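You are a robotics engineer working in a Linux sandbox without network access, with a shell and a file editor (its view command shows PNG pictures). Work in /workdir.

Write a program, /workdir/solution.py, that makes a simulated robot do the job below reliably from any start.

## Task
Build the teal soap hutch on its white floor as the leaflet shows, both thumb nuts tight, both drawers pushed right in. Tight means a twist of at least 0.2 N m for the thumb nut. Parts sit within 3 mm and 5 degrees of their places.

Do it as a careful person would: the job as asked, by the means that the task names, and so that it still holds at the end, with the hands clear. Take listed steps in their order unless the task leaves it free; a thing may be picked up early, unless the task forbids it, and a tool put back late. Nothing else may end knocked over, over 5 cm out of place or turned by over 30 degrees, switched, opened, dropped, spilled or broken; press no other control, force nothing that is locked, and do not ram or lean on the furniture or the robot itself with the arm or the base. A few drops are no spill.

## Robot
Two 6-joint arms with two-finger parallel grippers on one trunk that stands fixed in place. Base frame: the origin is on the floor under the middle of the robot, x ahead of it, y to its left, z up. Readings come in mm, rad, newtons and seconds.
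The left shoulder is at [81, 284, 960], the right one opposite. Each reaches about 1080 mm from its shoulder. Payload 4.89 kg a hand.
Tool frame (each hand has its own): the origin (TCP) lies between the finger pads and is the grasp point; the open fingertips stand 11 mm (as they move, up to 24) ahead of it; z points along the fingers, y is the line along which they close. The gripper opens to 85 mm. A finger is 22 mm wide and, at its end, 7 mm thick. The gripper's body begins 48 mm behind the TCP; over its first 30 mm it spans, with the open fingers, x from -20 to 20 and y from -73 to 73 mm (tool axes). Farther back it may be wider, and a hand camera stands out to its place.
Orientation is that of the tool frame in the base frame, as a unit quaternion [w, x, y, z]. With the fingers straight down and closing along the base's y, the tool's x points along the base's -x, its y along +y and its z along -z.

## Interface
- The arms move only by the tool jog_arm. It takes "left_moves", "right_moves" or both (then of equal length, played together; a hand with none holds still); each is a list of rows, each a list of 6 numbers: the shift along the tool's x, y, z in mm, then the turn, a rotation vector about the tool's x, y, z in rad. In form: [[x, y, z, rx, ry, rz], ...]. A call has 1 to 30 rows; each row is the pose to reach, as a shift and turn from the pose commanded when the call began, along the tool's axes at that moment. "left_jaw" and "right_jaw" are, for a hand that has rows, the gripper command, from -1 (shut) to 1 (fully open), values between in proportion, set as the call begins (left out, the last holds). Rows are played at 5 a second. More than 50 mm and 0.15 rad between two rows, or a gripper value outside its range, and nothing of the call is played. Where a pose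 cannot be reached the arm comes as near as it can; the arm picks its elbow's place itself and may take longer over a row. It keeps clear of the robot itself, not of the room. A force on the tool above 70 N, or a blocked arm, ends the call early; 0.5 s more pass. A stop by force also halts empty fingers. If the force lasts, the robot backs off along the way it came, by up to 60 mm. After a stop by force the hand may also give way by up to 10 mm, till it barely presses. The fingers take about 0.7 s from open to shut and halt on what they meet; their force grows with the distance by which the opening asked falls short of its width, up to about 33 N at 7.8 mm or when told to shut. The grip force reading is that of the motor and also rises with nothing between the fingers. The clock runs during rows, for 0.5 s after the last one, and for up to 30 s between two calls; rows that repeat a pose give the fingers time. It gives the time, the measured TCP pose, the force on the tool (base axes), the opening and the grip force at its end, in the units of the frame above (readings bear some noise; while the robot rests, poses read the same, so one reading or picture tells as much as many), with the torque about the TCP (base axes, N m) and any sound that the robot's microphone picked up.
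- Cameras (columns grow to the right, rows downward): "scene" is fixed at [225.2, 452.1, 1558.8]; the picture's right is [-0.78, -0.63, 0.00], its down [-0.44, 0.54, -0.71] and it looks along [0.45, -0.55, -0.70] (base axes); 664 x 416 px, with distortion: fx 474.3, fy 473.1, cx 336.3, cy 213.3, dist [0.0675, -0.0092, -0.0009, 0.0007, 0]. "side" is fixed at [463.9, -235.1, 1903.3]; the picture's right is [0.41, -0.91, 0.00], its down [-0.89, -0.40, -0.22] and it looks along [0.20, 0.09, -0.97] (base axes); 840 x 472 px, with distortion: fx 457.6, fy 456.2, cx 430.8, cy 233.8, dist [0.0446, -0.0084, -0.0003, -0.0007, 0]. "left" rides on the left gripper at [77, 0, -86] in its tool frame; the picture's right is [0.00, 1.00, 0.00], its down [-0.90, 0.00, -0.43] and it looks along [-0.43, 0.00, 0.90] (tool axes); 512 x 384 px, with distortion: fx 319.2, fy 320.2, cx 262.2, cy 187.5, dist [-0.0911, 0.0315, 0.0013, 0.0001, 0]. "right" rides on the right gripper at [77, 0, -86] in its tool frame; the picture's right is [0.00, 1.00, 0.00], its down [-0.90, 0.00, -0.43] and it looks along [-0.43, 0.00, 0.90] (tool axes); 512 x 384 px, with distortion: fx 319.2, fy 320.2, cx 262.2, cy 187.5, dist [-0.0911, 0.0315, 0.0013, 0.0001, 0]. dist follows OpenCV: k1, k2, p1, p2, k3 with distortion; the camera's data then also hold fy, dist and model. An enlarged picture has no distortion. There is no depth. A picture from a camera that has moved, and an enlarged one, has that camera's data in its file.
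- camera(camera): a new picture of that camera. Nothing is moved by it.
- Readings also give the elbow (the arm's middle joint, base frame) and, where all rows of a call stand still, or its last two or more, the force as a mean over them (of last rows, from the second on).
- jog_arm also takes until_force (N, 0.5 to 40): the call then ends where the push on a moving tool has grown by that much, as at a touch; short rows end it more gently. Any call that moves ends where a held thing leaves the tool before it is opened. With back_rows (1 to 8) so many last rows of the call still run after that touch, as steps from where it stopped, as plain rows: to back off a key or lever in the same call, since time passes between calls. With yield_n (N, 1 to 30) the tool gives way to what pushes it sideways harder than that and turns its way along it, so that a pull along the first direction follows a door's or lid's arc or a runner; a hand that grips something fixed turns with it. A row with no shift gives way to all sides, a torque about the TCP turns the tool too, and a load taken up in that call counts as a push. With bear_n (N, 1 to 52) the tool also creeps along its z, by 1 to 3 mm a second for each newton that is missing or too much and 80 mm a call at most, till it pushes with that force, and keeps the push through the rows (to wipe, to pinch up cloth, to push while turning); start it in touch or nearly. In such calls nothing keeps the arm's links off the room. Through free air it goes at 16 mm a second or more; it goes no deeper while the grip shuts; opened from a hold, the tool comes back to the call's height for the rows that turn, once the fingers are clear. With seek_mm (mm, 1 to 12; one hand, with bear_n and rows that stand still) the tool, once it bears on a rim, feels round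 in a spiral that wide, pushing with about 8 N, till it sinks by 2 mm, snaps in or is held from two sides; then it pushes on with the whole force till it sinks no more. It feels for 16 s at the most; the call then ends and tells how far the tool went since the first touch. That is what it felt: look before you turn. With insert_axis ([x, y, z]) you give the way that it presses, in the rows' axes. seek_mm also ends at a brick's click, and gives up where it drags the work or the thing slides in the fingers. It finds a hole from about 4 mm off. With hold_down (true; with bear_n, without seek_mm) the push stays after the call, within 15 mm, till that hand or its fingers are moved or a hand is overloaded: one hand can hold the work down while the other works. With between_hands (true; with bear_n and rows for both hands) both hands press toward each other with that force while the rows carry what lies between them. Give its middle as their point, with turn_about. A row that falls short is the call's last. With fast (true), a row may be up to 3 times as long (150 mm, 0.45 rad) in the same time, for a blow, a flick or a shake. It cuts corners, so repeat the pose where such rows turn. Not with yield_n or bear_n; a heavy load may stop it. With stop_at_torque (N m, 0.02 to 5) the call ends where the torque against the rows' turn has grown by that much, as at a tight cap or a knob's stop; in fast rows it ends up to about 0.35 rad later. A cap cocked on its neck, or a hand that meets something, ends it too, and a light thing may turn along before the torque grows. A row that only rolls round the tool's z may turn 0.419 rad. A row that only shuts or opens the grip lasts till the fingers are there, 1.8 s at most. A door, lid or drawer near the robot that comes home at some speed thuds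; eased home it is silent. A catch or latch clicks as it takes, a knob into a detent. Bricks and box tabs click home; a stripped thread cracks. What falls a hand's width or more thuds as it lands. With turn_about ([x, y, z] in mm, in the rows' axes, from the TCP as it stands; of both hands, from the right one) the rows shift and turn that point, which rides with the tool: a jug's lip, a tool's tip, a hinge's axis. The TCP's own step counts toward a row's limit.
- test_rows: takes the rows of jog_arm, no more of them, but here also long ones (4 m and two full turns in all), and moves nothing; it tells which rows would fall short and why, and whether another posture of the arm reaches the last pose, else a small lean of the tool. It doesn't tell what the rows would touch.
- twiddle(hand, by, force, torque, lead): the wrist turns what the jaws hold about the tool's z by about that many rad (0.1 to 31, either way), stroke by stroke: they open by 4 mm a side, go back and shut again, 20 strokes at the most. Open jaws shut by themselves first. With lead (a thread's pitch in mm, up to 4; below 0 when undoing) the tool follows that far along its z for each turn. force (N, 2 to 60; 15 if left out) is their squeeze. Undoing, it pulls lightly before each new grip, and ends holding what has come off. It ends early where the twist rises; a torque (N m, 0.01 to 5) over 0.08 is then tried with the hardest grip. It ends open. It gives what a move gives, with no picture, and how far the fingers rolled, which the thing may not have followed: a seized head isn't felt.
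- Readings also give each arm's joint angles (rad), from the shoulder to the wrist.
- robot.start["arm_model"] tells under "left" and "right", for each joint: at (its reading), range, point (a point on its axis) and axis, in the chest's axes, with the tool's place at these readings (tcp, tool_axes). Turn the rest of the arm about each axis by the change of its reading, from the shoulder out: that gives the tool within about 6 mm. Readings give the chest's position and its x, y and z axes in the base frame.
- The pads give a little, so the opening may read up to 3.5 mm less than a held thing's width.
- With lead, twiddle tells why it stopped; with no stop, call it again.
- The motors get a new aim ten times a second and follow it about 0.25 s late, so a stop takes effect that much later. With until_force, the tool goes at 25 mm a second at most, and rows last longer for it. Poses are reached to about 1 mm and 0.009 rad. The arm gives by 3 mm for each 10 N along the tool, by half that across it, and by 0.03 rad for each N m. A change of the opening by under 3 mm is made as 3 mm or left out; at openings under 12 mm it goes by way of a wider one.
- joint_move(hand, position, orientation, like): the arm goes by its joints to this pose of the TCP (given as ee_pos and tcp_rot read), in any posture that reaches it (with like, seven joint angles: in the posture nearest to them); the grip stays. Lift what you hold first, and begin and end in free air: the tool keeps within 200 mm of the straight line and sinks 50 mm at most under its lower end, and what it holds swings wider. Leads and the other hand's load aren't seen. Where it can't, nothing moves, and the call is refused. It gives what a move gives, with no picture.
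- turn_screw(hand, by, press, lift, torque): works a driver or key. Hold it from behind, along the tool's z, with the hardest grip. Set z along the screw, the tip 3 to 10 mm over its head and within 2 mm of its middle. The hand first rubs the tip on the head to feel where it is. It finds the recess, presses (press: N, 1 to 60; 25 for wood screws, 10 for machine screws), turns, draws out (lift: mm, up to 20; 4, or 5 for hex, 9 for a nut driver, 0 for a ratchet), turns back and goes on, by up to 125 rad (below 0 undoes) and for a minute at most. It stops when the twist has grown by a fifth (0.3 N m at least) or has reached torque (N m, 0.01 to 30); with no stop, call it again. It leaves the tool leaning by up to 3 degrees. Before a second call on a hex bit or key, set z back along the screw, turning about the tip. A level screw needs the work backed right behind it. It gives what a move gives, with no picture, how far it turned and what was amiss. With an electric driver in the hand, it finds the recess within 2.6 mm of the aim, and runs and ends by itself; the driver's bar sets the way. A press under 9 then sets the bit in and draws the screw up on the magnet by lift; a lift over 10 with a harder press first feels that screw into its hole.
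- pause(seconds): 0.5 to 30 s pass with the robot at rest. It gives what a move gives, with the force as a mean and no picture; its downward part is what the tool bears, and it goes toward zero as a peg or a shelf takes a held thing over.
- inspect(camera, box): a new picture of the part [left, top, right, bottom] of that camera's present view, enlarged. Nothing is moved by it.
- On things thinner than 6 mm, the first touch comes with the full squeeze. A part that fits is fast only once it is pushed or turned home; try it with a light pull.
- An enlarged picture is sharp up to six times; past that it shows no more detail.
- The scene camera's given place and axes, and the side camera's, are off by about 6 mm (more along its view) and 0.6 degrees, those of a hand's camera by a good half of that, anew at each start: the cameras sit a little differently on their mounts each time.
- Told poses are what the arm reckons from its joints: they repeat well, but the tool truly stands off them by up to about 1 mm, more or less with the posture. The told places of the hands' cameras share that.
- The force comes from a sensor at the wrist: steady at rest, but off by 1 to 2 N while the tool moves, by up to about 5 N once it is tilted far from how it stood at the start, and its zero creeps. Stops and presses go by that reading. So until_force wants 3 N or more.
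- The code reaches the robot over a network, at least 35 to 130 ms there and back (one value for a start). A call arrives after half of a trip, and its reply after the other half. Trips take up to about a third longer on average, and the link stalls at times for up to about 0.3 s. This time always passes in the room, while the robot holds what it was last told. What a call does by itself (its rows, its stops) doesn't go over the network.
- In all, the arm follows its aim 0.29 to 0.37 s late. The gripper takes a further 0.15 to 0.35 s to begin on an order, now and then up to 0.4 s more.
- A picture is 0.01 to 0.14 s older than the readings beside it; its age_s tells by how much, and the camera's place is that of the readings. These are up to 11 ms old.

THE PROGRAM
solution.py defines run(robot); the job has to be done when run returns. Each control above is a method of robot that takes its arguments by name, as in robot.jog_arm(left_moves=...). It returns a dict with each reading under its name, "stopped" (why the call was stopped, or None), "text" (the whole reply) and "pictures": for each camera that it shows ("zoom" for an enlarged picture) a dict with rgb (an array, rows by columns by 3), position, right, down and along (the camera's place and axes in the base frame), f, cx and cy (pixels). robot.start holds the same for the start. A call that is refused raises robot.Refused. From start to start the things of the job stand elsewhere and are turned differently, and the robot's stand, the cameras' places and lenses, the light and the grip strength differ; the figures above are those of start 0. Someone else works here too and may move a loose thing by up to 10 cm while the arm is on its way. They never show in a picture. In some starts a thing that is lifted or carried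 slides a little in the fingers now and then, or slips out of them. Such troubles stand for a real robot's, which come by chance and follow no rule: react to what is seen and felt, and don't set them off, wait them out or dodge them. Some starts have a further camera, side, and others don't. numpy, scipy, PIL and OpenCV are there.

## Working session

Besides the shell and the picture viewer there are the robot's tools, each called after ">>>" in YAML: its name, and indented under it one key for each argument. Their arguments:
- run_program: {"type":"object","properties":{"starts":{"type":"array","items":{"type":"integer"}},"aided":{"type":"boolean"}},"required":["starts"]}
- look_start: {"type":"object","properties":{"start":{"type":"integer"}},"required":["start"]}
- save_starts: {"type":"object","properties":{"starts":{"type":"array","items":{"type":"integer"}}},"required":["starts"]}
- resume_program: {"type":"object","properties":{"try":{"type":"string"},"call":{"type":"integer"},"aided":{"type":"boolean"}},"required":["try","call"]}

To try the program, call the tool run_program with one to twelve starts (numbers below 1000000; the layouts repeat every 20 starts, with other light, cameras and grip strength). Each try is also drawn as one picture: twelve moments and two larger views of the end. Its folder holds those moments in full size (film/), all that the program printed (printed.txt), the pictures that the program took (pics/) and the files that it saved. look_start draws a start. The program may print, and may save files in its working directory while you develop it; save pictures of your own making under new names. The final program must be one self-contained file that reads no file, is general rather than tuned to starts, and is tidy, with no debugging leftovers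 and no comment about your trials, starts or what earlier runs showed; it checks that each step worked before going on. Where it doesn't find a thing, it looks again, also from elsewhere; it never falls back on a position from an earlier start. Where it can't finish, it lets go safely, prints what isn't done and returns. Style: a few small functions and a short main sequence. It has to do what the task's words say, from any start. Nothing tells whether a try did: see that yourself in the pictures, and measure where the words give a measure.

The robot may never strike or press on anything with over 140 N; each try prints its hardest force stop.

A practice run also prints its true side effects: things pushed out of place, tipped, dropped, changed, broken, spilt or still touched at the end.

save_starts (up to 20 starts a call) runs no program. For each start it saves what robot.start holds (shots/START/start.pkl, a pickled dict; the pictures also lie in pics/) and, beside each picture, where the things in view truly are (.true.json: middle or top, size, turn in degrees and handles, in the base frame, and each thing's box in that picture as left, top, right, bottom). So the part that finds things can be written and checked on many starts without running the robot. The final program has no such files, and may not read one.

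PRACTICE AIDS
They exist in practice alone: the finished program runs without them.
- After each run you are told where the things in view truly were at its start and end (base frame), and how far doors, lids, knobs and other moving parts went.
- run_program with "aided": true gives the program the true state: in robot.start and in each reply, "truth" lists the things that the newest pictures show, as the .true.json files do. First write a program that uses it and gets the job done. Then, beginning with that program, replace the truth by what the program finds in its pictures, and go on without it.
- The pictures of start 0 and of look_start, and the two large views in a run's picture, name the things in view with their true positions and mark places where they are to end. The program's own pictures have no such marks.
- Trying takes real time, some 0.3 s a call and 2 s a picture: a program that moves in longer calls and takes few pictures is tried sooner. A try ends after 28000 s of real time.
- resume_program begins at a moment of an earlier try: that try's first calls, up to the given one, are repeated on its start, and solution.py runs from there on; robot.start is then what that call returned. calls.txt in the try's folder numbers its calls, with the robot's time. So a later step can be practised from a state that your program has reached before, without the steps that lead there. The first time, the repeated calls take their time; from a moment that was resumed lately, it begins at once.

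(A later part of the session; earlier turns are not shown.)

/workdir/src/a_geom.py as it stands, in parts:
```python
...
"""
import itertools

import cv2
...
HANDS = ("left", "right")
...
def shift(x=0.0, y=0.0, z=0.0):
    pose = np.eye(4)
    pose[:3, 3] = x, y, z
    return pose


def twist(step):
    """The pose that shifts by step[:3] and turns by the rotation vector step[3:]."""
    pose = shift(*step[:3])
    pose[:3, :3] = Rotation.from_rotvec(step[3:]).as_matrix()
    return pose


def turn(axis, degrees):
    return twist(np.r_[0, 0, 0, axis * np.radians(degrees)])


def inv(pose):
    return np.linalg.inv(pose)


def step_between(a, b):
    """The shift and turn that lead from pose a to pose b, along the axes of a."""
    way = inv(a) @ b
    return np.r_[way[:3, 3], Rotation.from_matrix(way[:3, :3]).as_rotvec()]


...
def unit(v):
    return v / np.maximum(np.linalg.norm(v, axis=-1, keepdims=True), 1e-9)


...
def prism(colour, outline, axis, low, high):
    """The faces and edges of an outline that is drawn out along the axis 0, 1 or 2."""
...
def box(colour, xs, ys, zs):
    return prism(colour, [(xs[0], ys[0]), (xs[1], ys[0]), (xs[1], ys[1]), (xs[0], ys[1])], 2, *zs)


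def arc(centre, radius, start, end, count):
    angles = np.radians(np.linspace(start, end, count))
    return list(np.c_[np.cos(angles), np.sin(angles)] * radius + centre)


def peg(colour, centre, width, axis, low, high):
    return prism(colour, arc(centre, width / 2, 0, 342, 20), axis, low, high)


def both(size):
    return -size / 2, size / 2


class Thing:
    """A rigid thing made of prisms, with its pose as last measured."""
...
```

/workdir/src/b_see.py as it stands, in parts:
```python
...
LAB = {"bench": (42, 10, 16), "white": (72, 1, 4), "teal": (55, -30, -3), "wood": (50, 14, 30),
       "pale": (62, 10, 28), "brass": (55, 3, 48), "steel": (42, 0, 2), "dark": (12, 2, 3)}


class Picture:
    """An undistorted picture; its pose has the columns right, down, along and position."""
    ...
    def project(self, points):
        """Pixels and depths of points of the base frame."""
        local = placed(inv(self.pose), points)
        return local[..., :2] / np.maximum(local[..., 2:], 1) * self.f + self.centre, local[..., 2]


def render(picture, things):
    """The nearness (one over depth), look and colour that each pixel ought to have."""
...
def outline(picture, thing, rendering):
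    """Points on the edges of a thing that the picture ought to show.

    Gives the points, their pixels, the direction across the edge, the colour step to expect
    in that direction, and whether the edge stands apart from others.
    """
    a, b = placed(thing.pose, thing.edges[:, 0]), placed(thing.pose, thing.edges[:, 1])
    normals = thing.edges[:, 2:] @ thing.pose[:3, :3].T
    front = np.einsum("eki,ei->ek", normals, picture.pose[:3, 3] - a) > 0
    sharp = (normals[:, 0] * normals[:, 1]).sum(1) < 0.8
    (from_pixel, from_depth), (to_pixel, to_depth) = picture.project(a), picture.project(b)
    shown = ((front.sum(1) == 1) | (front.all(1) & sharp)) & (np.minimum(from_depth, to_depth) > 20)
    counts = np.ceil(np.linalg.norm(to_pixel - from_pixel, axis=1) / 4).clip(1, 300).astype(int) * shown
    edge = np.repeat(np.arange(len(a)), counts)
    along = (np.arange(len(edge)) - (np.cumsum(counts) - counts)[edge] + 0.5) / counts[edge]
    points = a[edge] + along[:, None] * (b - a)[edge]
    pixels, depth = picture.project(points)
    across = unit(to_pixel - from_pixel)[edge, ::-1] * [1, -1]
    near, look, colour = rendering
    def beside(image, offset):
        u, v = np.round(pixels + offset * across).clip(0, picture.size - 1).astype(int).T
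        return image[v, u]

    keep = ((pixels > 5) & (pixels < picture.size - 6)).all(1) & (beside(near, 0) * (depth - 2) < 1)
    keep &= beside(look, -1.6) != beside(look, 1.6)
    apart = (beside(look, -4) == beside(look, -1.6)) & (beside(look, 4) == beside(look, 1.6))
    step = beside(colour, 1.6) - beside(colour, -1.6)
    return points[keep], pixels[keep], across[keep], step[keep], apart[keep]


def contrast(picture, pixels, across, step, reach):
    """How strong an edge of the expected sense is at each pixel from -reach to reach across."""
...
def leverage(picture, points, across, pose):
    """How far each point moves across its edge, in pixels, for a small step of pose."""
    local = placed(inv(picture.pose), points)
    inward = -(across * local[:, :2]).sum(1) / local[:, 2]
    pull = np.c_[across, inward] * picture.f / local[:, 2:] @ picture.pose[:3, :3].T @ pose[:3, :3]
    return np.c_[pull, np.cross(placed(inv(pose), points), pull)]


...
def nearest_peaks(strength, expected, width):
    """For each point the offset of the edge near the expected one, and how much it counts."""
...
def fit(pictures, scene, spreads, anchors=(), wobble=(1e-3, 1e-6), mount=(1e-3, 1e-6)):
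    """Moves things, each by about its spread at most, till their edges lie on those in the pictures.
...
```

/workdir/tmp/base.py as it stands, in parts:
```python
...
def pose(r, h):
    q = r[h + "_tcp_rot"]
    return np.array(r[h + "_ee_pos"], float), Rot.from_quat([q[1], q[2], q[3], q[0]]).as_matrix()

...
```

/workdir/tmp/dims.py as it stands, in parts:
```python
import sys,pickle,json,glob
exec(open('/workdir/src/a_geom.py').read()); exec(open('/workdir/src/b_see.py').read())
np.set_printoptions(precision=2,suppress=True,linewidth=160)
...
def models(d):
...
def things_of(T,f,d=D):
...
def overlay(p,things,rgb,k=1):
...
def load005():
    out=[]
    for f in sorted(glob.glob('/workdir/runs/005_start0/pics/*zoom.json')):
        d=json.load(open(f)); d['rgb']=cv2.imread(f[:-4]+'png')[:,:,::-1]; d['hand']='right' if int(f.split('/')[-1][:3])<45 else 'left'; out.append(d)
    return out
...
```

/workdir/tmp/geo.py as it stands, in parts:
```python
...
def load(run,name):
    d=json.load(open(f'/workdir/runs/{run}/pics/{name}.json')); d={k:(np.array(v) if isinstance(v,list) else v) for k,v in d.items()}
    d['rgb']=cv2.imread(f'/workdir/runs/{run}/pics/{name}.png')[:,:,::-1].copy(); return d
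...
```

View /workdir/tmp/m1.png

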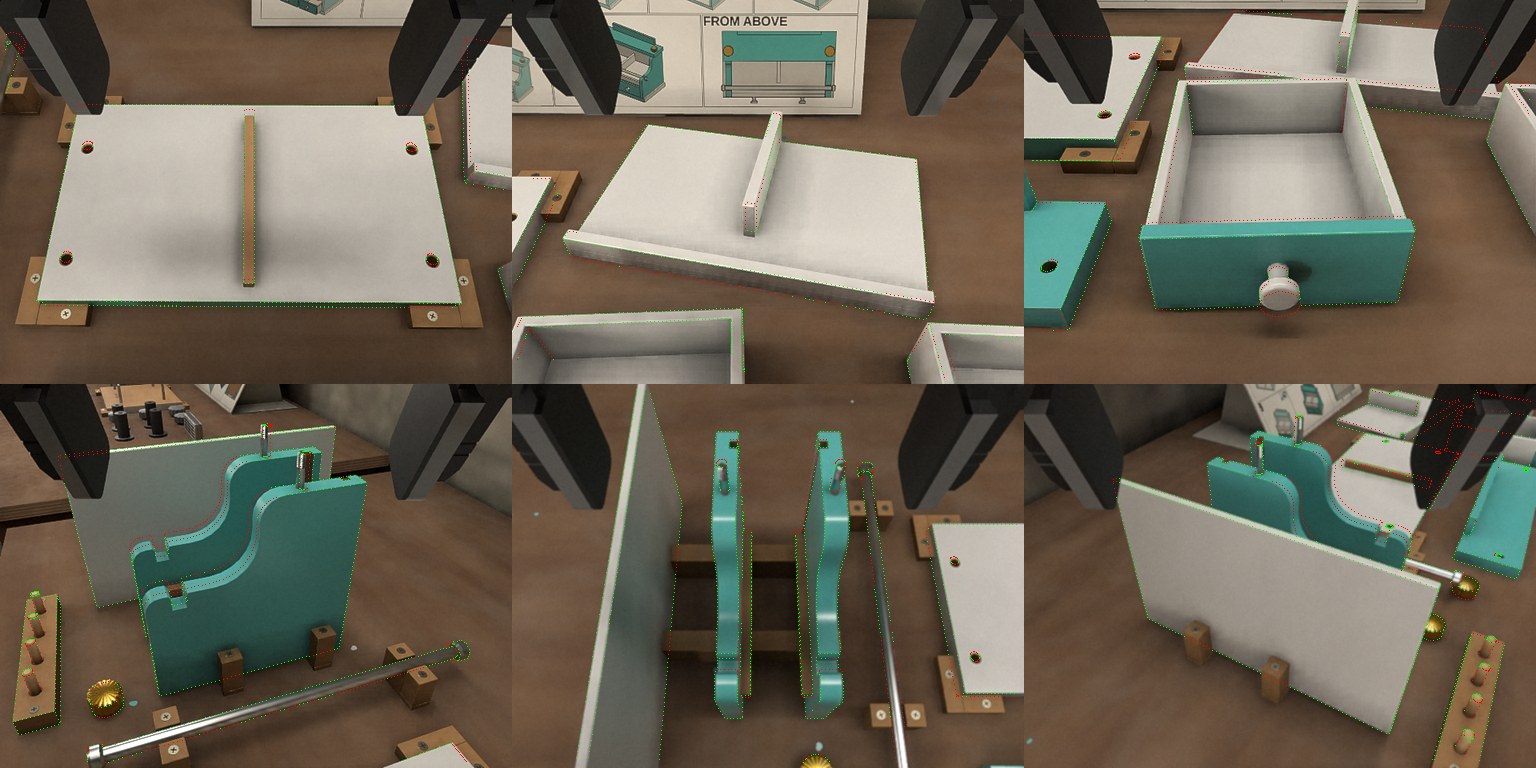

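```bash
cd /workdir; cat > tmp/dimfit.py <<'E'
import sys; sys.path.insert(0,'/workdir/tmp')
import dims
from dims import *
src=open('/workdir/src/b_see.py').read().replace("    return points[keep], pixels[keep]","    global LAST; LAST=(edge[keep],along[keep])\n    return points[keep], pixels[keep]")
exec(src)
D=dict(dims.D); D.update(cl=109,nz=94,s0=-40,s1=2,r2=20,hf=-52,hb=41,dwall=6,d0=-33,dft=11)
try: D.update(json.load(open('/workdir/tmp/D.json')))
except: pass
for a in sys.argv[1:]: k,v=a.split('='); D[k]=float(v)
sets=[]
for s in (0,2,18,11,7):
    sh,T,f=pickle.load(open(f'/workdir/runs/008_start{s}/shots.pkl','rb'))
    sh=sh[4:]
    if s==0: sh=sh+load005()
    sets.append((things_of(T,f,D),[Picture(x,x['hand'],np.eye(4)) for x in sh],sh))
def setdims(D):
    M=models(D)
    for th,_,_ in sets:
        for t in th: n=Thing(t.name,M[t.name]); t.faces,t.edges=n.faces,n.edges
for th,ps,_ in sets:
    for p in ps: fit([p],th,{},th,wobble=(3,.01))
    fit(ps,th,{t:np.array([1,1,.3,.003,.003,.01]) for t in th[1:]},th[:1],wobble=(1,.003))
fixed={'ch','pw','ph','sw','sl','rw','dw','dh','crh','dhh','hy','ct','pt','sh','capd'}
names=[k for k in D if k not in fixed] if 0 else list(D)
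for it,(reach,width) in enumerate([(8,3),(8,2),(6,1.5),(4,1),(4,.8),(4,.8)]):
    M0={k:Thing(k,v).edges for k,v in models(D).items()}
    dM=[{k:(Thing(k,v).edges-M0[k])[:,:2]/.01 for k,v in models({**D,n:D[n]+.01}).items()} for n in names]
    nb=sum(len(a)+len(b) for a,b,_ in sets)*6; N=nb+len(names)
    H=np.zeros((N,N)); g=np.zeros(N); prior=np.zeros(N); o=0; movers=[]; rs=[]
    for th,ps,_ in sets:
        ix={m:o+6*i for i,m in enumerate(th+ps)}; o+=6*len(ix); movers+=th+ps
        for t in th: prior[ix[t]:ix[t]+6]=[1,1,.5,.004,.004,.01] if t.name!='floor' else [.01,.01,.01,1e-5,1e-5,1e-5]
        for p in ps:
            prior[ix[p]:ix[p]+6]=[1,1,1,.004,.004,.004]; r=render(p,th)
            for t in th:
                pts,px,ac,st,ap=outline(p,t,r)
                if len(pts)<2: continue
                e,al=LAST; lv=leverage(p,pts,ac,t.pose)
                Jd=np.array([((d[t.name][e,0]*(1-al[:,None])+d[t.name][e,1]*al[:,None])*lv[:,:3]).sum(1) for d in dM]).T
                J=np.c_[lv,-leverage(p,pts,ac,p.pose),Jd]; idx=np.r_[ix[t]:ix[t]+6,ix[p]:ix[p]+6,nb:N]
                off,w=nearest_peaks(contrast(p,px,ac,st,reach),np.zeros(len(px)),width); w=w*np.where(ap,1,.1)
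                H[np.ix_(idx,idx)]+=(J.T*w)@J; g[idx]+=(J.T*w)@off; rs+=list(off[w>.3])
    prior[nb:]=1.0; C=np.linalg.inv(H+np.diag(prior**-2.)); x=C@g
    for i,m in enumerate(movers): m.pose=m.pose@twist(x[6*i:6*i+6])
    for n,v in zip(names,x[nb:]): D[n]+=v
    setdims(D); print(it,len(rs),np.std(rs).round(3))
print(' '.join(f'{n}={D[n]:.2f}'+(f'(±{s:.1f})' if s>.15 else '') for n,s in zip(names,np.sqrt(np.diag(C))[nb:])))
json.dump(D,open('/workdir/tmp/D.json','w'))
th,ps,sh=sets[0]
for t in th: print(t.name,step_between(shift(850,-130,740),t.pose)*[1,1,1,57.3,57.3,57.3])
pickle.dump(([(t.name,t.pose) for t in th],[p.pose for p in ps]),open('/workdir/tmp/poses0.pkl','wb'))
n=len(ps)-12
ims=[overlay(ps[n+i],th,sh[n+i]['rgb'],2) for i in (6,4)]
cv2.imwrite('/workdir/tmp/m1.png',np.hstack([ims[0][60:660,200:800],ims[1][100:700,200:900]]))
E
rm -f tmp/D.json; python3 tmp/dimfit.py >/dev/null; time python3 tmp/dimfit.py
```

```text
0 82991 0.782
1 81728 0.587
2 80457 0.492
3 77823 0.363
4 76565 0.31
5 76548 0.3
ft=17.43 hf=-54.96 hb=39.71 hy=134.86 hd=8.61 gw=7.72 g0=-74.57 g1=65.52 gh=11.34 ct=15.09 ch=164.63 cl=99.55 n0=-66.37(±0.2) n1=-53.33(±0.2) nz=95.92(±0.2) r1=12.07(±0.4) r2=19.81(±0.3) s0=-33.26(±0.3) s1=2.30 sx=35.27 sd=5.22 sh=25.10 gr0=70.64(±0.3) gr1=76.91(±0.2) grd=5.86(±0.3) l0=-73.53(±0.2) l1=65.88(±0.6) lz0=51.88(±0.2) lz1=59.20(±0.2) lw=8.13 sw=253.29 sl=153.71 st=8.26 lt=8.99 lh=18.99 dv=8.68 d0=-39.71 d1=76.67 dh=40.93 rt=14.87 rw=74.93 cw=219.31 cth=8.92 crh=42.61 rhx=-12.43 rhd=7.14 dw=120.55 bw=120.93 dl=153.72 dft=8.91 dwall=5.80 dhh=48.90 bh=44.42 dfl=-0.08 kz=26.57 kl=16.72 kd=17.06 kt=5.06 ks=9.00(±0.2) rd=8.75 cap=8.63(±0.2) capd=13.77 pw=265.19(±0.2) ph=162.22(±0.2) pt=5.77 kw=160.07 kdp=29.96 kh=17.40 nd=27.28 nh=10.86
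floor [-0.  0. -0. -0. -0. -0.]
left cheek [-19.81 349.74   5.13   0.01  -0.01  -0.01]
right cheek [-19.85 279.73   5.12  -0.02  -0.01  -0.01]
panel [-15.2  414.74   5.44   0.13   0.03  89.97]
shelf [  70.5  -320.2    -0.39   -0.01    0.09  -11.15]
drawer [-128.9  -254.84    0.63   -0.02    0.04    2.78]
drawer [-118.94 -485.24    0.14    0.1     0.13   87.98]
rod [ -4.98 214.78  29.64   0.22   0.22  90.03]
roof [-181.11   -9.29   -0.04    0.01    0.09   -0.53]
nut [-165.95  198.95    3.09   -0.76    0.35  -81.11]
nut [-147.51  281.29    3.3    -0.05    0.01 -102.42]
rack [-199.71  354.64   -0.18    0.     -0.49    0.06]
real	0m43.293s
user	1m7.180s
sys	0m0.988s
```

View /workdir/tmp/m1.png

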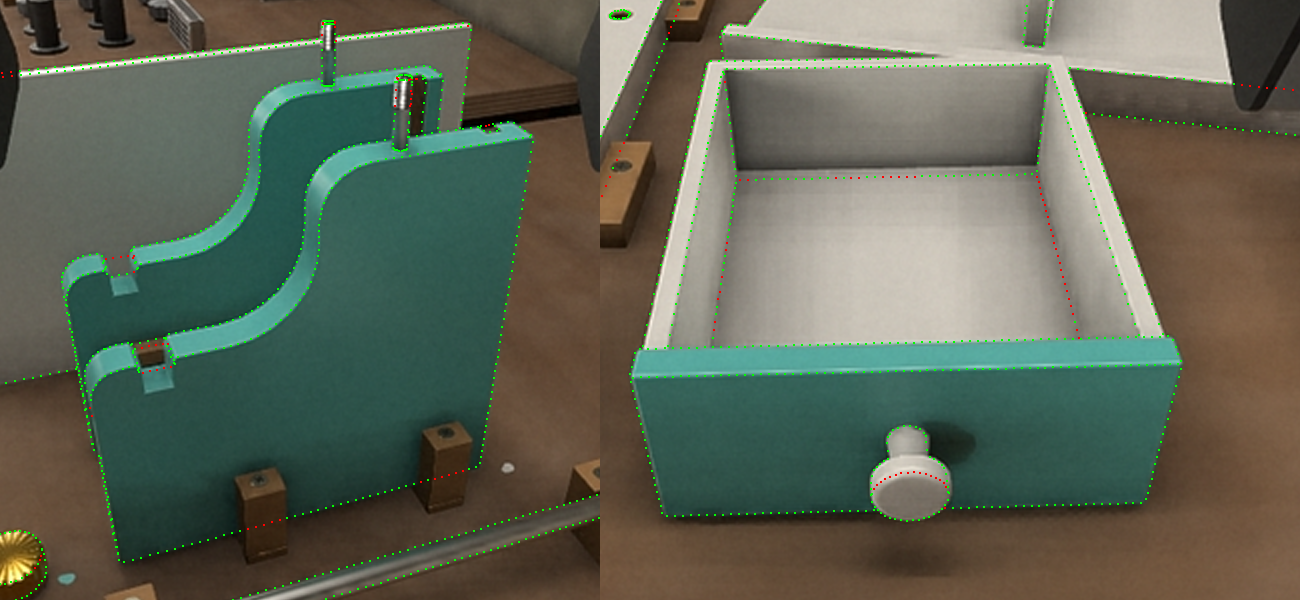

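```bash
cd /workdir; python3 - <<'E'
s=open('src/b_see.py').read()
s=s.replace('''    (from_pixel, from_depth), (to_pixel, to_depth) =''','''    corner = normals.sum(1)
    rim = unit(np.cross(b - a, a - picture.pose[:3, 3]))
    rim = np.where(front.all(1)[:, None], unit(corner), rim * np.sign((rim * corner).sum(1))[:, None])
    a, b = (end + BEVEL * sharp[:, None] * (rim - corner) for end in (a, b))
    (from_pixel, from_depth), (to_pixel, to_depth) =''')
s=s.replace('''"dark": (12, 2, 3)}
''','''"dark": (12, 2, 3)}
BEVEL = 1.0  # the radius to which the parts' edges are rounded
''')
open('src/b_see.py','w').write(s)
s=open('tmp/dimfit.py').read()
s=s.replace("exec(src)\n","exec(src)\nimport os; BEVEL=float(os.environ.get('BV',1))\n")
open('tmp/dimfit.py','w').write(s)
E
for bv in 0.6 1.0; do BV=$bv python3 tmp/dimfit.py nz=87 dfl=5 | grep -E "^5|^ft|cheek|nut|rod"; done
```

```text
5 73285 0.295
ft=17.84 hf=-55.01 hb=39.54 hy=134.70 hd=8.93 gw=7.97 g0=-74.75 g1=65.48 gh=11.46 ct=15.23 ch=164.57 cl=99.75 n0=-65.92(±0.2) n1=-54.25 nz=86.63(±0.2) r1=12.26(±0.4) r2=19.81(±0.3) s0=-33.08(±0.3) s1=2.20 sx=35.16 sd=5.52 sh=25.24 gr0=70.47(±0.3) gr1=77.01(±0.2) grd=5.99(±0.3) l0=-73.79(±0.2) l1=65.65(±0.6) lz0=51.97(±0.2) lz1=59.67(±0.2) lw=8.15 sw=253.11 sl=153.92 st=8.54 lt=9.32 lh=19.27 dv=8.92 d0=-39.90 d1=76.77 dh=41.23 rt=15.06 rw=75.12 cw=219.38 cth=9.25 crh=42.90 rhx=-12.41 rhd=7.46 dw=120.58 bw=120.89 dl=153.74 dft=9.18 dwall=6.17 dhh=49.14 bh=44.95 dfl=4.05(±0.2) kz=26.92 kl=16.76 kd=17.28 kt=5.40 ks=9.22(±0.2) rd=8.72 cap=9.52(±0.2) capd=13.53 pw=265.13(±0.2) ph=162.35(±0.2) pt=5.98 kw=160.05 kdp=30.38 kh=17.53 nd=27.42 nh=11.29
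left cheek [-19.88 349.26   5.27   0.04  -0.08   0.02]
right cheek [-19.94 279.18   5.27  -0.1   -0.08  -0.05]
rod [ -5.71 214.5   29.97   0.21   0.22  90.06]
nut [-165.79  198.67    3.12   -0.58    0.03  -80.81]
nut [-147.39  280.85    3.34    0.09   -0.22 -102.17]
5 71962 0.31
ft=18.09 hf=-55.03 hb=39.44 hy=134.60 hd=9.13 gw=8.13 g0=-74.85 g1=65.48 gh=11.52 ct=15.34 ch=164.66 cl=99.93 n0=-65.81(±0.2) n1=-54.32 nz=86.78(±0.2) r1=12.30(±0.4) r2=19.81(±0.4) s0=-33.04(±0.3) s1=2.05 sx=35.01 sd=5.66 sh=25.20 gr0=70.31(±0.2) gr1=77.11(±0.2) grd=6.10(±0.3) l0=-74.06(±0.2) l1=65.57(±0.6) lz0=52.18(±0.2) lz1=60.07(±0.2) lw=8.13 sw=253.13 sl=154.04 st=8.74 lt=9.51 lh=19.47 dv=9.12 d0=-40.04 d1=76.82 dh=41.44 rt=15.20 rw=75.23 cw=219.44 cth=9.47 crh=43.14 rhx=-12.40 rhd=7.66 dw=120.71 bw=121.01 dl=153.83 dft=9.34 dwall=6.38 dhh=49.31 bh=45.15 dfl=4.52(±0.2) kz=27.04 kl=16.80 kd=17.38 kt=5.67 ks=9.40(±0.2) rd=8.71 cap=9.84(±0.2) capd=13.63 pw=265.05(±0.3) ph=162.39(±0.2) pt=6.14 kw=160.12 kdp=30.65 kh=17.55 nd=27.47 nh=11.57
left cheek [-19.96 349.02   5.19   0.07  -0.07   0.06]
right cheek [-20.03 278.88   5.26  -0.13  -0.06  -0.06]
rod [ -5.97 214.33  30.12   0.2    0.2   90.06]
nut [-165.71  198.48    3.14   -0.57   -0.11  -80.85]
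nut [-147.36  280.54    3.33    0.18   -0.4  -101.46]
```

```bash
cd /workdir/src; sed -i 's/^BEVEL = 1.0/BEVEL = 0.6/' b_see.py; cat > a2_parts.py <<'E'

def floor_shape():
    return [box("white", (-84.9, 85), both(300), (0, 18)), box("teal", (-85, -84.9), both(300), (0, 17.9)),
            box("wood", (-75, 65), both(8), (18, 29.5)),
            *(peg("dark", hole, 8.8, 2, 18, 18.05) for hole in HOLES)]


def cheek_shape(inward):
    profile = [(-85, 0), (85, 0), (85, 165), *arc((22, 145), 20, 90, 180, 6), *arc((-33, 135), 35, 0, -90, 8),
               (-54, 100), (-54, 86.7), (-66, 86.7), (-66, 100), *arc((-73, 88), 12, 90, 180, 5)]
    return [prism("teal", profile, 1, *both(15)), peg("steel", (35, 0), 5.7, 2, 165, 190),
            box("wood", (-74, 66), (7.5 * inward, 15.5 * inward), (52, 60)),
            box("wood", (70.5, 77.2), (1.5 * inward, 7.52 * inward), (1, 165.02))]


def shelf_shape():
    return [prism("white", [(-77, 0), (77, 0), (77, 8.6), (-68, 8.6), (-68, 19.4), (-77, 19.4)], 1, *both(253)),
            box("white", (-40, 77), both(9), (8.6, 41.4))]


def rod_shape():
    return [peg("steel", (0, 0), 9.5, 1, *both(289)), *(peg("steel", (0, 0), 15, 1, s * 144.5, s * 154) for s in (-1, 1))]


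def roof_shape():
    return [box("teal", both(75), both(300), (0, 15)), box("teal", (28.5, 37.5), both(220), (15, 43)),
            *(peg("dark", (-12.5, y), 7.5, 2, 15, 15.05) for y in (-135, 135))]


def drawer_shape():
    walls = [(-68, -60.5), (77, -60.5), (77, 60.5), (-68, 60.5), (-68, 54.5), (71, 54.5), (71, -54.5), (-68, -54.5)]
    return [box("teal", (-77, -68), both(121), (0, 49.3)), prism("white", walls, 2, 0, 45),
            box("white", (-68, 71), both(109), (0, 4)),
            peg("white", (0, 27), 9, 0, -88.5, -77), peg("white", (0, 27), 17, 0, -94, -88.5)]


def nut_shape():
    return [peg("brass", (0, 0), 27, 2, 4, 15.5)]


def fingertip(opening):
    """How far the fingertips stand ahead of the TCP."""
    return np.sqrt(57 ** 2 - (opening / 2 - 5) ** 2) - 32.6


def hand_shape(opening):
    gap, tip = opening / 2, fingertip(opening)
    finger = [(gap, tip), (gap + 7.5, tip), (gap + 7.5, tip - 8), (gap + 14, tip - 8), (gap + 14, tip - 42), (gap, tip - 42)]
    links = [(gap, tip - 40), (gap + 14, tip - 36), (gap + 32, tip - 42), (62 + 0.12 * opening, -62 - 0.3 * opening),
             (45, -100), (0, -100), (0, -47), (min(gap, 12), -47)]
    return [*(prism("dark", np.array(part) * [side, 1], 0, *both(width))
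              for part, width in ((finger, 22), (links, 36)) for side in (-1, 1)),
            box("dark", (58, 95), both(28), (-116, -80)), box("dark", (-54, -30), both(28), (-116, -80)),
            prism("dark", arc((0, 0), 39, 0, 315, 8), 2, -200, -100)]


HOLES = [(x, y) for y in (-135, 135) for x in (40, -55)]
E
cat > b2_search.py <<'E'

# ---------------------------------------------------------------- searching the bench

CELL = 4.0
AREA_LOW, AREA_CELLS = np.array([440.0, -1020.0]), np.array([200, 430])


class Survey:
    """The colour slopes that several pictures agree on, in level planes over the bench."""

    def __init__(self, pictures):
        self.pictures, self.planes = pictures, {}
        self.sources = [np.dstack([cv2.GaussianBlur(p.lab, (0, 0), p.f / 330) * np.float32([0.5, 1, 1]),
                                   render(p, [])[0] == 0]).astype(np.float32) for p in pictures]

    def plane(self, height):
        level = round(height / 5)
        if level not in self.planes:
            xs, ys = np.meshgrid(*(AREA_LOW[k] + CELL * np.arange(AREA_CELLS[k]) for k in (0, 1)), indexing="ij")
            total, count = 0, 0
            for picture, source in zip(self.pictures, self.sources):
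                pixels, _ = picture.project(np.dstack([xs, ys, np.full_like(xs, 5 * level)]))
                flat = cv2.remap(source, pixels.astype(np.float32), None, cv2.INTER_LINEAR)
                seen = cv2.erode(flat[..., 3], np.ones((5, 5))) > 0.99
                slope = np.dstack(np.gradient(flat[..., :3], axis=(0, 1))).transpose(2, 0, 1)
                total, count = total + seen * slope / (np.linalg.norm(slope, axis=0) + 3), count + seen
            self.planes[level] = np.float32(total / (count + 0.3))
        return self.planes[level]

    def match(self, thing, pose):
        """For every cell of the bench, how well the thing would fit there, lying as in pose."""
        eye = shift(-300, 0, pose[2, 3] + 470) @ turn(Y, 147) @ turn(Z, -90)
        model = Picture(dict(f=400, cx=160, cy=160, rgb=np.zeros((320, 320, 3)), position=eye[:3, 3],
                             right=eye[:3, 0], down=eye[:3, 1], along=eye[:3, 2]), None, np.eye(4))
        ghost = thing.at(pose)
        points, _, across, step, _ = outline(model, ghost, render(model, [ghost]))
        way = unit(leverage(model, points, across, np.eye(4))[:, :2])
        weights = np.float32(way[:, :, None] * unit(step * [0.5, 1, 1])[:, None]).reshape(-1, 6)
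        chosen = np.flatnonzero(step.any(1))
        chosen, inner = chosen[::len(chosen) // 90 + 1], AREA_CELLS - 90
        score = np.zeros(inner, np.float32)
        for k in chosen:
            i, j = np.round(points[k, :2] / CELL).astype(int).clip(-45, 45) + 45
            score += np.einsum("c,cij->ij", weights[k], self.plane(points[k, 2])[:, i:i + inner[0], j:j + inner[1]])
        return score / max(len(chosen), 1)

    def guesses(self, thing, lies, count):
        """The likeliest poses of a thing, out of all places and the given ways to lie."""
        scores, found = np.array([self.match(thing, lie) for lie in lies]), []
        for _ in range(count):
            k, i, j = np.unravel_index(scores.argmax(), scores.shape)
            found.append(shift(*(AREA_LOW + CELL * (np.array([i, j]) + 45))) @ lies[k])
            alike = [np.linalg.norm(step_between(lies[k], lie)[3:]) < 0.6 for lie in lies]
            scores[alike, max(i - 5, 0):i + 6, max(j - 5, 0):j + 7] = -1
        return found
E
python3 - <<'E'
s=open('a_geom.py').read()
s=s.replace("import itertools\n","import copy\nimport itertools\n")
s+='''
    def at(self, pose):
        """The same thing, thought of as lying elsewhere."""
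        other = copy.copy(self)
        other.pose = pose
        return other
'''
open('a_geom.py','w').write(s)
E
cat > ../tmp/st.py <<'E'
import sys,pickle,time
for f in 'a_geom a2_parts b_see b2_search'.split(): exec(open(f'/workdir/src/{f}.py').read())
np.set_printoptions(precision=1,suppress=True,linewidth=160)
def tool(r,h):
    q=r[h+'_tcp_rot']; T=shift(*r[h+'_ee_pos']); T[:3,:3]=Rotation.from_quat([*q[1:],q[0]]).as_matrix(); return T
def pic(x):
    p=Picture(x,x['hand'],np.eye(4)); p.hands=[Thing('hand',hand_shape(min(85,x['read'][h+'_opening'])),tool(x['read'],h)) for h in HANDS]; return p
if __name__=='__main__':
  for s in map(int,sys.argv[1:]):
    sh,T,f=pickle.load(open(f'/workdir/runs/008_start{s}/shots.pkl','rb'))
    ps=[pic(x) for x in sh[:4]]; sv=Survey(ps); print('start',s,f)
    rack=[box("wood",both(30),both(160),(0,17.5))]+[peg('pale',(0,y),8,2,5,40) for y in (-54,-18,18,54)]
    scene=[]
    for n,shape,z,span,st in [('floor',floor_shape(),0,360,5),('roof',roof_shape(),0,360,4),('drawer',drawer_shape(),0,360,6),('drawer',drawer_shape(),0,360,6),('shelf',shelf_shape(),0,360,5),('panel',[box('white',both(6),both(265),(0,162.5))],5,180,5),('lc',cheek_shape(-1),5,360,6),('rc',cheek_shape(1),5,360,6),('rod',rod_shape(),29,180,3),('rack',rack,0,180,5),('nut',nut_shape(),0,1,1)]:
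        t=Thing(n,shape); t0=time.time()
        g=sv.guesses(t,[shift(0,0,740+z)@turn(Z,a) for a in range(0,span,st)],4); t1=time.time(); out=[]
        for P in g:
            c=t.at(P); fo,_=fit(ps,[],{c:np.array([4,4,.5,.002,.002,.04])},wobble=(1.5,.004))
            ps=[pic(x) for x in sh[:4]]
            out.append(f"{c.pose[0,3]:.0f},{c.pose[1,3]:.0f},{np.degrees(np.arctan2(c.pose[1,0],c.pose[0,0])):.0f}:{fo[c]:.2f}")
        print(f'  {n} {t1-t0:.1f}s {time.time()-t1:.1f}s',' | '.join(out))
E
cd ..; python3 tmp/st.py 16 2
```

```text
start 16 [900. -80. 758.]
  floor 1.9s 0.8s 897,-81,180:0.65 | 898,-81,-0:0.93 | 839,-144,88:0.34 | 898,-96,-180:0.56
  roof 2.1s 0.8s 731,-73,-3:0.86 | 732,-52,-3:0.51 | 729,-92,-3:0.51 | 731,-72,177:0.43
  drawer 1.9s 0.8s 772,-545,-143:0.91 | 811,-335,11:0.93 | 772,-546,36:0.71 | 816,-334,-169:0.77
  drawer 1.9s 0.8s 772,-545,-143:0.91 | 811,-335,11:0.93 | 772,-546,36:0.71 | 816,-334,-169:0.77
  shelf 1.9s 0.8s 1002,-438,1:0.88 | 897,-55,180:0.30 | 897,-105,180:0.29 | 1003,-438,-179:0.52
  panel 2.0s 0.5s 882,333,90:0.88 | 908,333,90:0.69 | 859,333,90:0.71 | 838,333,90:0.67
  lc 2.5s 0.7s 876,269,-0:0.82 | 875,200,-0:0.59 | 920,268,-2:0.43 | 886,269,-0:0.80
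  rc 2.2s 0.6s 877,199,-0:0.80 | 876,269,0:0.76 | 884,199,-0:0.73 | 705,-9,-94:0.39
  rod 1.4s 0.5s 897,135,90:0.70 | 918,135,90:0.53 | 875,135,90:0.63 | 826,135,90:0.56
  rack 0.9s 0.5s 698,274,-0:0.91 | 698,275,180:0.90 | 698,310,-0:0.68 | 698,239,-0:0.65
  nut 0.0s 0.4s 671,122,-0:0.61 | 749,242,0:0.76 | 700,207,-0:0.47 | 700,240,-0:0.49
start 2 [850. -80. 758.]
  floor 2.1s 0.8s 850,-80,0:0.93 | 851,-80,-180:0.65 | 851,-44,-180:0.43 | 797,-143,91:0.41
  roof 2.1s 0.9s 687,-82,1:0.85 | 687,-101,1:0.54 | 687,-60,1:0.52 | 686,-136,0:0.50
  drawer 1.6s 0.7s 693,-502,68:0.93 | 720,-326,-3:0.91 | 726,-327,177:0.75 | 694,-501,-112:0.73
  drawer 1.5s 0.7s 693,-502,68:0.93 | 720,-326,-3:0.91 | 726,-327,177:0.75 | 694,-501,-112:0.73
  shelf 1.5s 0.6s 911,-383,-176:0.86 | 915,-383,4:0.57 | 855,-60,-180:0.24 | 855,-99,-180:0.26
  panel 1.6s 0.5s 839,332,90:0.85 | 817,332,90:0.71 | 864,332,90:0.66 | 794,332,90:0.68
  lc 1.9s 0.7s 833,268,0:0.84 | 833,198,0:0.58 | 659,-27,91:0.35 | 660,-105,91:0.34
  rc 2.1s 0.7s 832,199,0:0.82 | 833,267,1:0.74 | 659,-22,-89:0.38 | 659,-63,-89:0.37
  rod 1.5s 0.6s 652,-222,1:0.39 | 849,135,90:0.73 | 895,258,87:0.35 | 653,-195,1:0.35
  rack 0.9s 0.5s 655,272,0:0.90 | 655,272,-180:0.91 | 655,238,0:0.63 | 655,308,0:0.65
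  nut 0.0s 0.4s 713,236,-0:0.76 | 640,112,0:0.50 | 657,203,-0:0.46 | 938,-239,-0:0.58
```

```bash
cd /workdir; cat > tmp/col.py <<'E'
from st import *
import dims
for s in (0,2,5,7,11,12,16,18):
    sh,T,f=pickle.load(open(f'/workdir/runs/008_start{s}/shots.pkl','rb'))
    th=dims.things_of(T,f); shp=dict(floor=floor_shape(),roof=roof_shape(),drawer=drawer_shape(),shelf=shelf_shape(),rod=rod_shape(),nut=nut_shape()); shp['left cheek']=cheek_shape(-1); shp['right cheek']=cheek_shape(1)
    th=[Thing(t.name,shp[t.name],t.pose) if t.name in shp else t for t in th]
    for i in (1,2):
        p=pic(sh[i]); fit([p],th,{},th,wobble=(3,.01)); near,look,col=render(p,th)
        lin=(sh[i]['rgb']/255.+.02); lg=np.log(lin); ch=np.dstack([lg[...,0]-lg[...,1],lg[...,1]-lg[...,2]])
        m=(near==0); m[220:]=False; m[:60]=False; b=np.median(ch[m],0); o=f'{s} {i} bench {b[0]:.2f},{b[1]:.2f} '
        for k in ('white','teal','wood','pale','brass','steel'):
            m=cv2.erode((col==np.float32(LAB[k])).all(2).astype(np.uint8),np.ones((2,2)))>0
            if m.sum()>5: q=np.percentile(ch[m]-b,[20,80],axis=0); o+=f'{k} {q[0,0]:.2f}:{q[1,0]:.2f},{q[0,1]:.2f}:{q[1,1]:.2f} '
        print(o.replace('0.','.'))
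E
cd tmp; python3 col.py
```

```text
0 1 bench .25,.26 white -.23:-.22,-.21:-.18 teal -.82:-.64,-.21:-.16 wood -.01:.02,.06:.14 pale -.05:.04,.05:.16 brass -.15:.03,.17:.77 steel -.23:-.12,-.16:-.07 
0 2 bench .26,.27 white -.23:-.22,-.22:-.20 teal -.83:-.72,-.21:-.16 wood -.09:.00,-.06:.08 brass -.08:.19,.35:1.08 steel -.22:-.11,-.17:-.06 
2 1 bench .22,.23 white -.23:-.21,-.21:-.18 teal -.82:-.63,-.21:-.15 wood -.01:.02,.05:.14 pale -.05:.05,.06:.17 brass -.15:.02,.11:.65 steel -.21:-.08,-.17:-.05 
2 2 bench .17,.19 white -.22:-.17,-.20:-.19 teal -.83:-.61,-.21:-.17 wood -.12:.01,-.10:.08 brass -.01:.28,.57:1.36 steel -.22:-.10,-.17:-.06 
5 1 bench .23,.27 white -.23:-.22,-.22:-.17 teal -.87:-.71,-.21:-.18 wood -.02:.02,.06:.13 pale -.05:.02,.05:.14 brass -.19:.02,.15:.65 steel -.26:-.13,-.17:-.07 
5 2 bench .24,.26 white -.22:-.21,-.21:-.17 teal -.85:-.71,-.21:-.15 wood -.01:.03,.07:.15 pale -.02:.06,.09:.19 brass -.11:.05,.24:.90 steel -.22:-.10,-.16:-.05 
7 1 bench .22,.20 white -.22:-.21,-.20:-.17 teal -.79:-.55,-.21:-.16 wood -.02:.02,.04:.11 pale -.11:.05,.00:.16 brass -.20:.05,.02:.75 steel -.30:-.11,-.19:-.07 
7 2 bench .19,.18 white -.22:-.20,-.19:-.17 teal -.80:-.61,-.20:-.14 wood -.01:.02,.05:.14 pale -.04:.05,.08:.19 brass -.13:.03,.14:.76 steel -.22:-.08,-.17:-.05 
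11 1 bench .27,.26 white -.25:-.22,-.23:-.18 teal -.79:-.61,-.22:-.15 wood -.02:.02,.05:.14 pale -.07:.05,.05:.18 brass -.22:.04,.01:.74 steel -.23:-.10,-.17:-.07 
11 2 bench .26,.24 white -.26:-.24,-.24:-.21 teal -.74:-.48,-.24:-.17 wood -.26:-.05,-.15:.04 steel -.21:-.08,-.17:-.06 
12 1 bench .29,.30 white -.24:-.23,-.23:-.18 teal -.89:-.67,-.22:-.16 wood -.03:.03,.04:.15 pale -.07:.02,.04:.16 brass -.13:.05,.25:1.08 steel -.24:-.13,-.16:-.05 
12 2 bench .28,.29 white -.23:-.21,-.22:-.20 teal -.87:-.74,-.21:-.16 wood -.07:.03,.01:.17 pale -.02:.03,.08:.18 brass -.10:.08,.34:1.01 steel -.23:-.12,-.16:-.07 
16 1 bench .25,.25 white -.25:-.22,-.22:-.19 teal -.84:-.63,-.22:-.16 wood -.02:.01,.05:.14 pale -.06:.03,.04:.15 brass -.15:.01,.12:.69 steel -.22:-.10,-.17:-.08 
16 2 bench .19,.23 white -.22:-.20,-.23:-.20 teal -.84:-.67,-.21:-.16 wood -.09:-.00,-.07:.06 brass -.10:.12,.23:.77 steel -.21:-.10,-.17:-.08 
18 1 bench .22,.23 white -.24:-.22,-.22:-.19 teal -.86:-.62,-.21:-.16 wood -.02:.02,.06:.15 pale -.06:.04,.05:.17 brass -.12:.09,.19:1.21 steel -.26:-.12,-.17:-.08 
18 2 bench .25,.26 white -.23:-.22,-.22:-.21 teal -.85:-.73,-.22:-.16 wood -.05:.09,-.00:.23 brass -.10:.19,.30:1.09 steel -.23:-.12,-.17:-.08 
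```

```bash
cd /workdir; cat > tmp/cal.py <<'E'
from st import *
import dims
np.set_printoptions(precision=2)
for s in (0,2,5,7,11,12,16,18):
    sh,T,f=pickle.load(open(f'/workdir/runs/008_start{s}/shots.pkl','rb'))
    shp=dict(floor=floor_shape(),roof=roof_shape(),drawer=drawer_shape(),shelf=shelf_shape()); shp['left cheek']=cheek_shape(-1); shp['right cheek']=cheek_shape(1)
    for h in HANDS:
      o=f'{s} {h[0]}'
      for mode in (0,1):
        th=[Thing(t.name,shp[t.name],t.pose) if t.name in shp else t for t in dims.things_of(T,f)]
        S=[x for x in sh if x['hand']==h]; S=S[:5] if mode==0 else S[:7]
        ps=[pic(x) for x in S]; use=[t for t in th if t.name in shp]
        _,m=fit(ps,th,{},use,wobble=(.3,.0007),mount=(3,.006))
        fo,m2=fit(ps,th,{t:np.array([2,2,2,.001,.001,.01]) for t in use},wobble=(.3,.0007),mount=(3,.006))
        o+=f' | mount {step_between(np.eye(4),m@m2)*[1,1,1,57.3,57.3,57.3]} floor {(step_between(shift(f[0],f[1],740),th[0].pose)*[1,1,1,57.3,57.3,57.3])[[0,1,2,5]]}'
      print(o)
E
cd tmp; python3 cal.py
```

```text
0 l | mount [-0.61  2.81 -2.89  0.49 -0.05  0.13] floor [-0.05 -0.38 -0.04 -0.04] | mount [-0.52  2.8  -2.95  0.48 -0.07  0.13] floor [-0.08 -0.34  0.02 -0.05]
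0 r | mount [-0.63 -2.01 -6.84 -0.16  0.44 -0.22] floor [-0.15  0.15 -0.16 -0.05] | mount [-0.73 -1.73 -6.91 -0.12  0.45 -0.21] floor [-0.18  0.1  -0.11 -0.07]
2 l | mount [ 0.35  1.53 -4.5   0.45  0.1   0.18] floor [-0.04 -0.64 -0.07 -0.02] | mount [ 0.46  1.4  -4.67  0.44  0.1   0.18] floor [-0.11 -0.47  0.   -0.03]
2 r | mount [-1.14  0.32  4.34  0.27 -0.16  0.13] floor [-0.15 -0.11 -0.05 -0.01] | mount [-1.22  1.05  3.79  0.3  -0.15  0.15] floor [-0.14 -0.07  0.81 -0.01]
5 l | mount [-0.04  2.47  4.96  0.01  0.33  0.12] floor [-0.46 -0.07  0.02  0.05] | mount [ 0.14  2.44  4.96 -0.    0.31  0.12] floor [-0.49 -0.03 -0.01  0.03]
5 r | mount [-0.62  4.14 -3.88  0.12  0.53  0.02] floor [-0.14  0.19 -0.31  0.01] | mount [-0.93  3.8  -3.99  0.07  0.54 -0.01] floor [-0.1   0.16 -0.35  0.05]
7 l | mount [-0.63  0.31 -5.95  0.02  0.04  0.09] floor [ 0.03  0.18 -0.13  0.02] | mount [-0.69  0.29 -6.03  0.02  0.05  0.09] floor [ 0.    0.2  -0.11  0.02]
7 r | mount [0.23 0.6  1.64 0.02 0.43 0.27] floor [ 0.   -0.12  0.02 -0.02] | mount [0.34 0.49 1.61 0.03 0.43 0.26] floor [ 0.03 -0.17 -0.07 -0.01]
11 l | mount [ 0.65 -2.13 -2.5   0.18 -0.25  0.24] floor [-0.23 -0.26 -0.26 -0.03] | mount [ 0.09 -2.68 -3.35  0.24 -0.16  0.09] floor [ 0.47  0.23 -0.05  0.17]
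11 r | mount [-1.6   1.65 -0.93  0.13  0.51 -0.31] floor [-0.38 -0.36  0.51 -0.01] | mount [-1.31  1.62 -0.98  0.15  0.49 -0.3 ] floor [-0.45 -0.47  0.42 -0.03]
12 l | mount [-1.76  2.51 -3.45  0.5   0.33 -0.07] floor [-0.15 -0.04 -0.03  0.01] | mount [-1.81  2.46 -3.45  0.49  0.33 -0.07] floor [-0.17 -0.04 -0.06  0.01]
12 r | mount [-2.15 -1.13  2.93  0.26  0.03  0.05] floor [-0.02 -0.05 -0.18  0.02] | mount [-2.23 -1.17  2.84  0.27  0.03  0.05] floor [-0.01 -0.1  -0.2   0.02]
16 l | mount [-0.49  5.1  -2.33  0.16  0.02 -0.2 ] floor [-0.28 -0.2   0.1   0.07] | mount [-0.39  4.95 -2.27  0.13  0.   -0.18] floor [-0.35 -0.08  0.21  0.02]
16 r | mount [ 2.07 -0.59  0.93  0.23  0.   -0.05] floor [-0.08 -0.14  0.1   0.01] | mount [ 2.17 -0.72  0.83  0.25 -0.02 -0.04] floor [-0.06 -0.18  0.11  0.  ]
18 l | mount [-1.41 -1.56 -1.08  0.09  0.14 -0.14] floor [ 0.15 -0.47 -0.11 -0.05] | mount [-1.46 -1.54 -1.12  0.1   0.14 -0.14] floor [ 0.14 -0.46 -0.12 -0.05]
18 r | mount [-0.33 -0.53 -0.59 -0.06  0.05 -0.23] floor [-0.26 -0.29 -0.02 -0.13] | mount [-0.39 -0.51 -0.47 -0.08  0.07 -0.26] floor [-0.21 -0.34 -0.08 -0.09]
```

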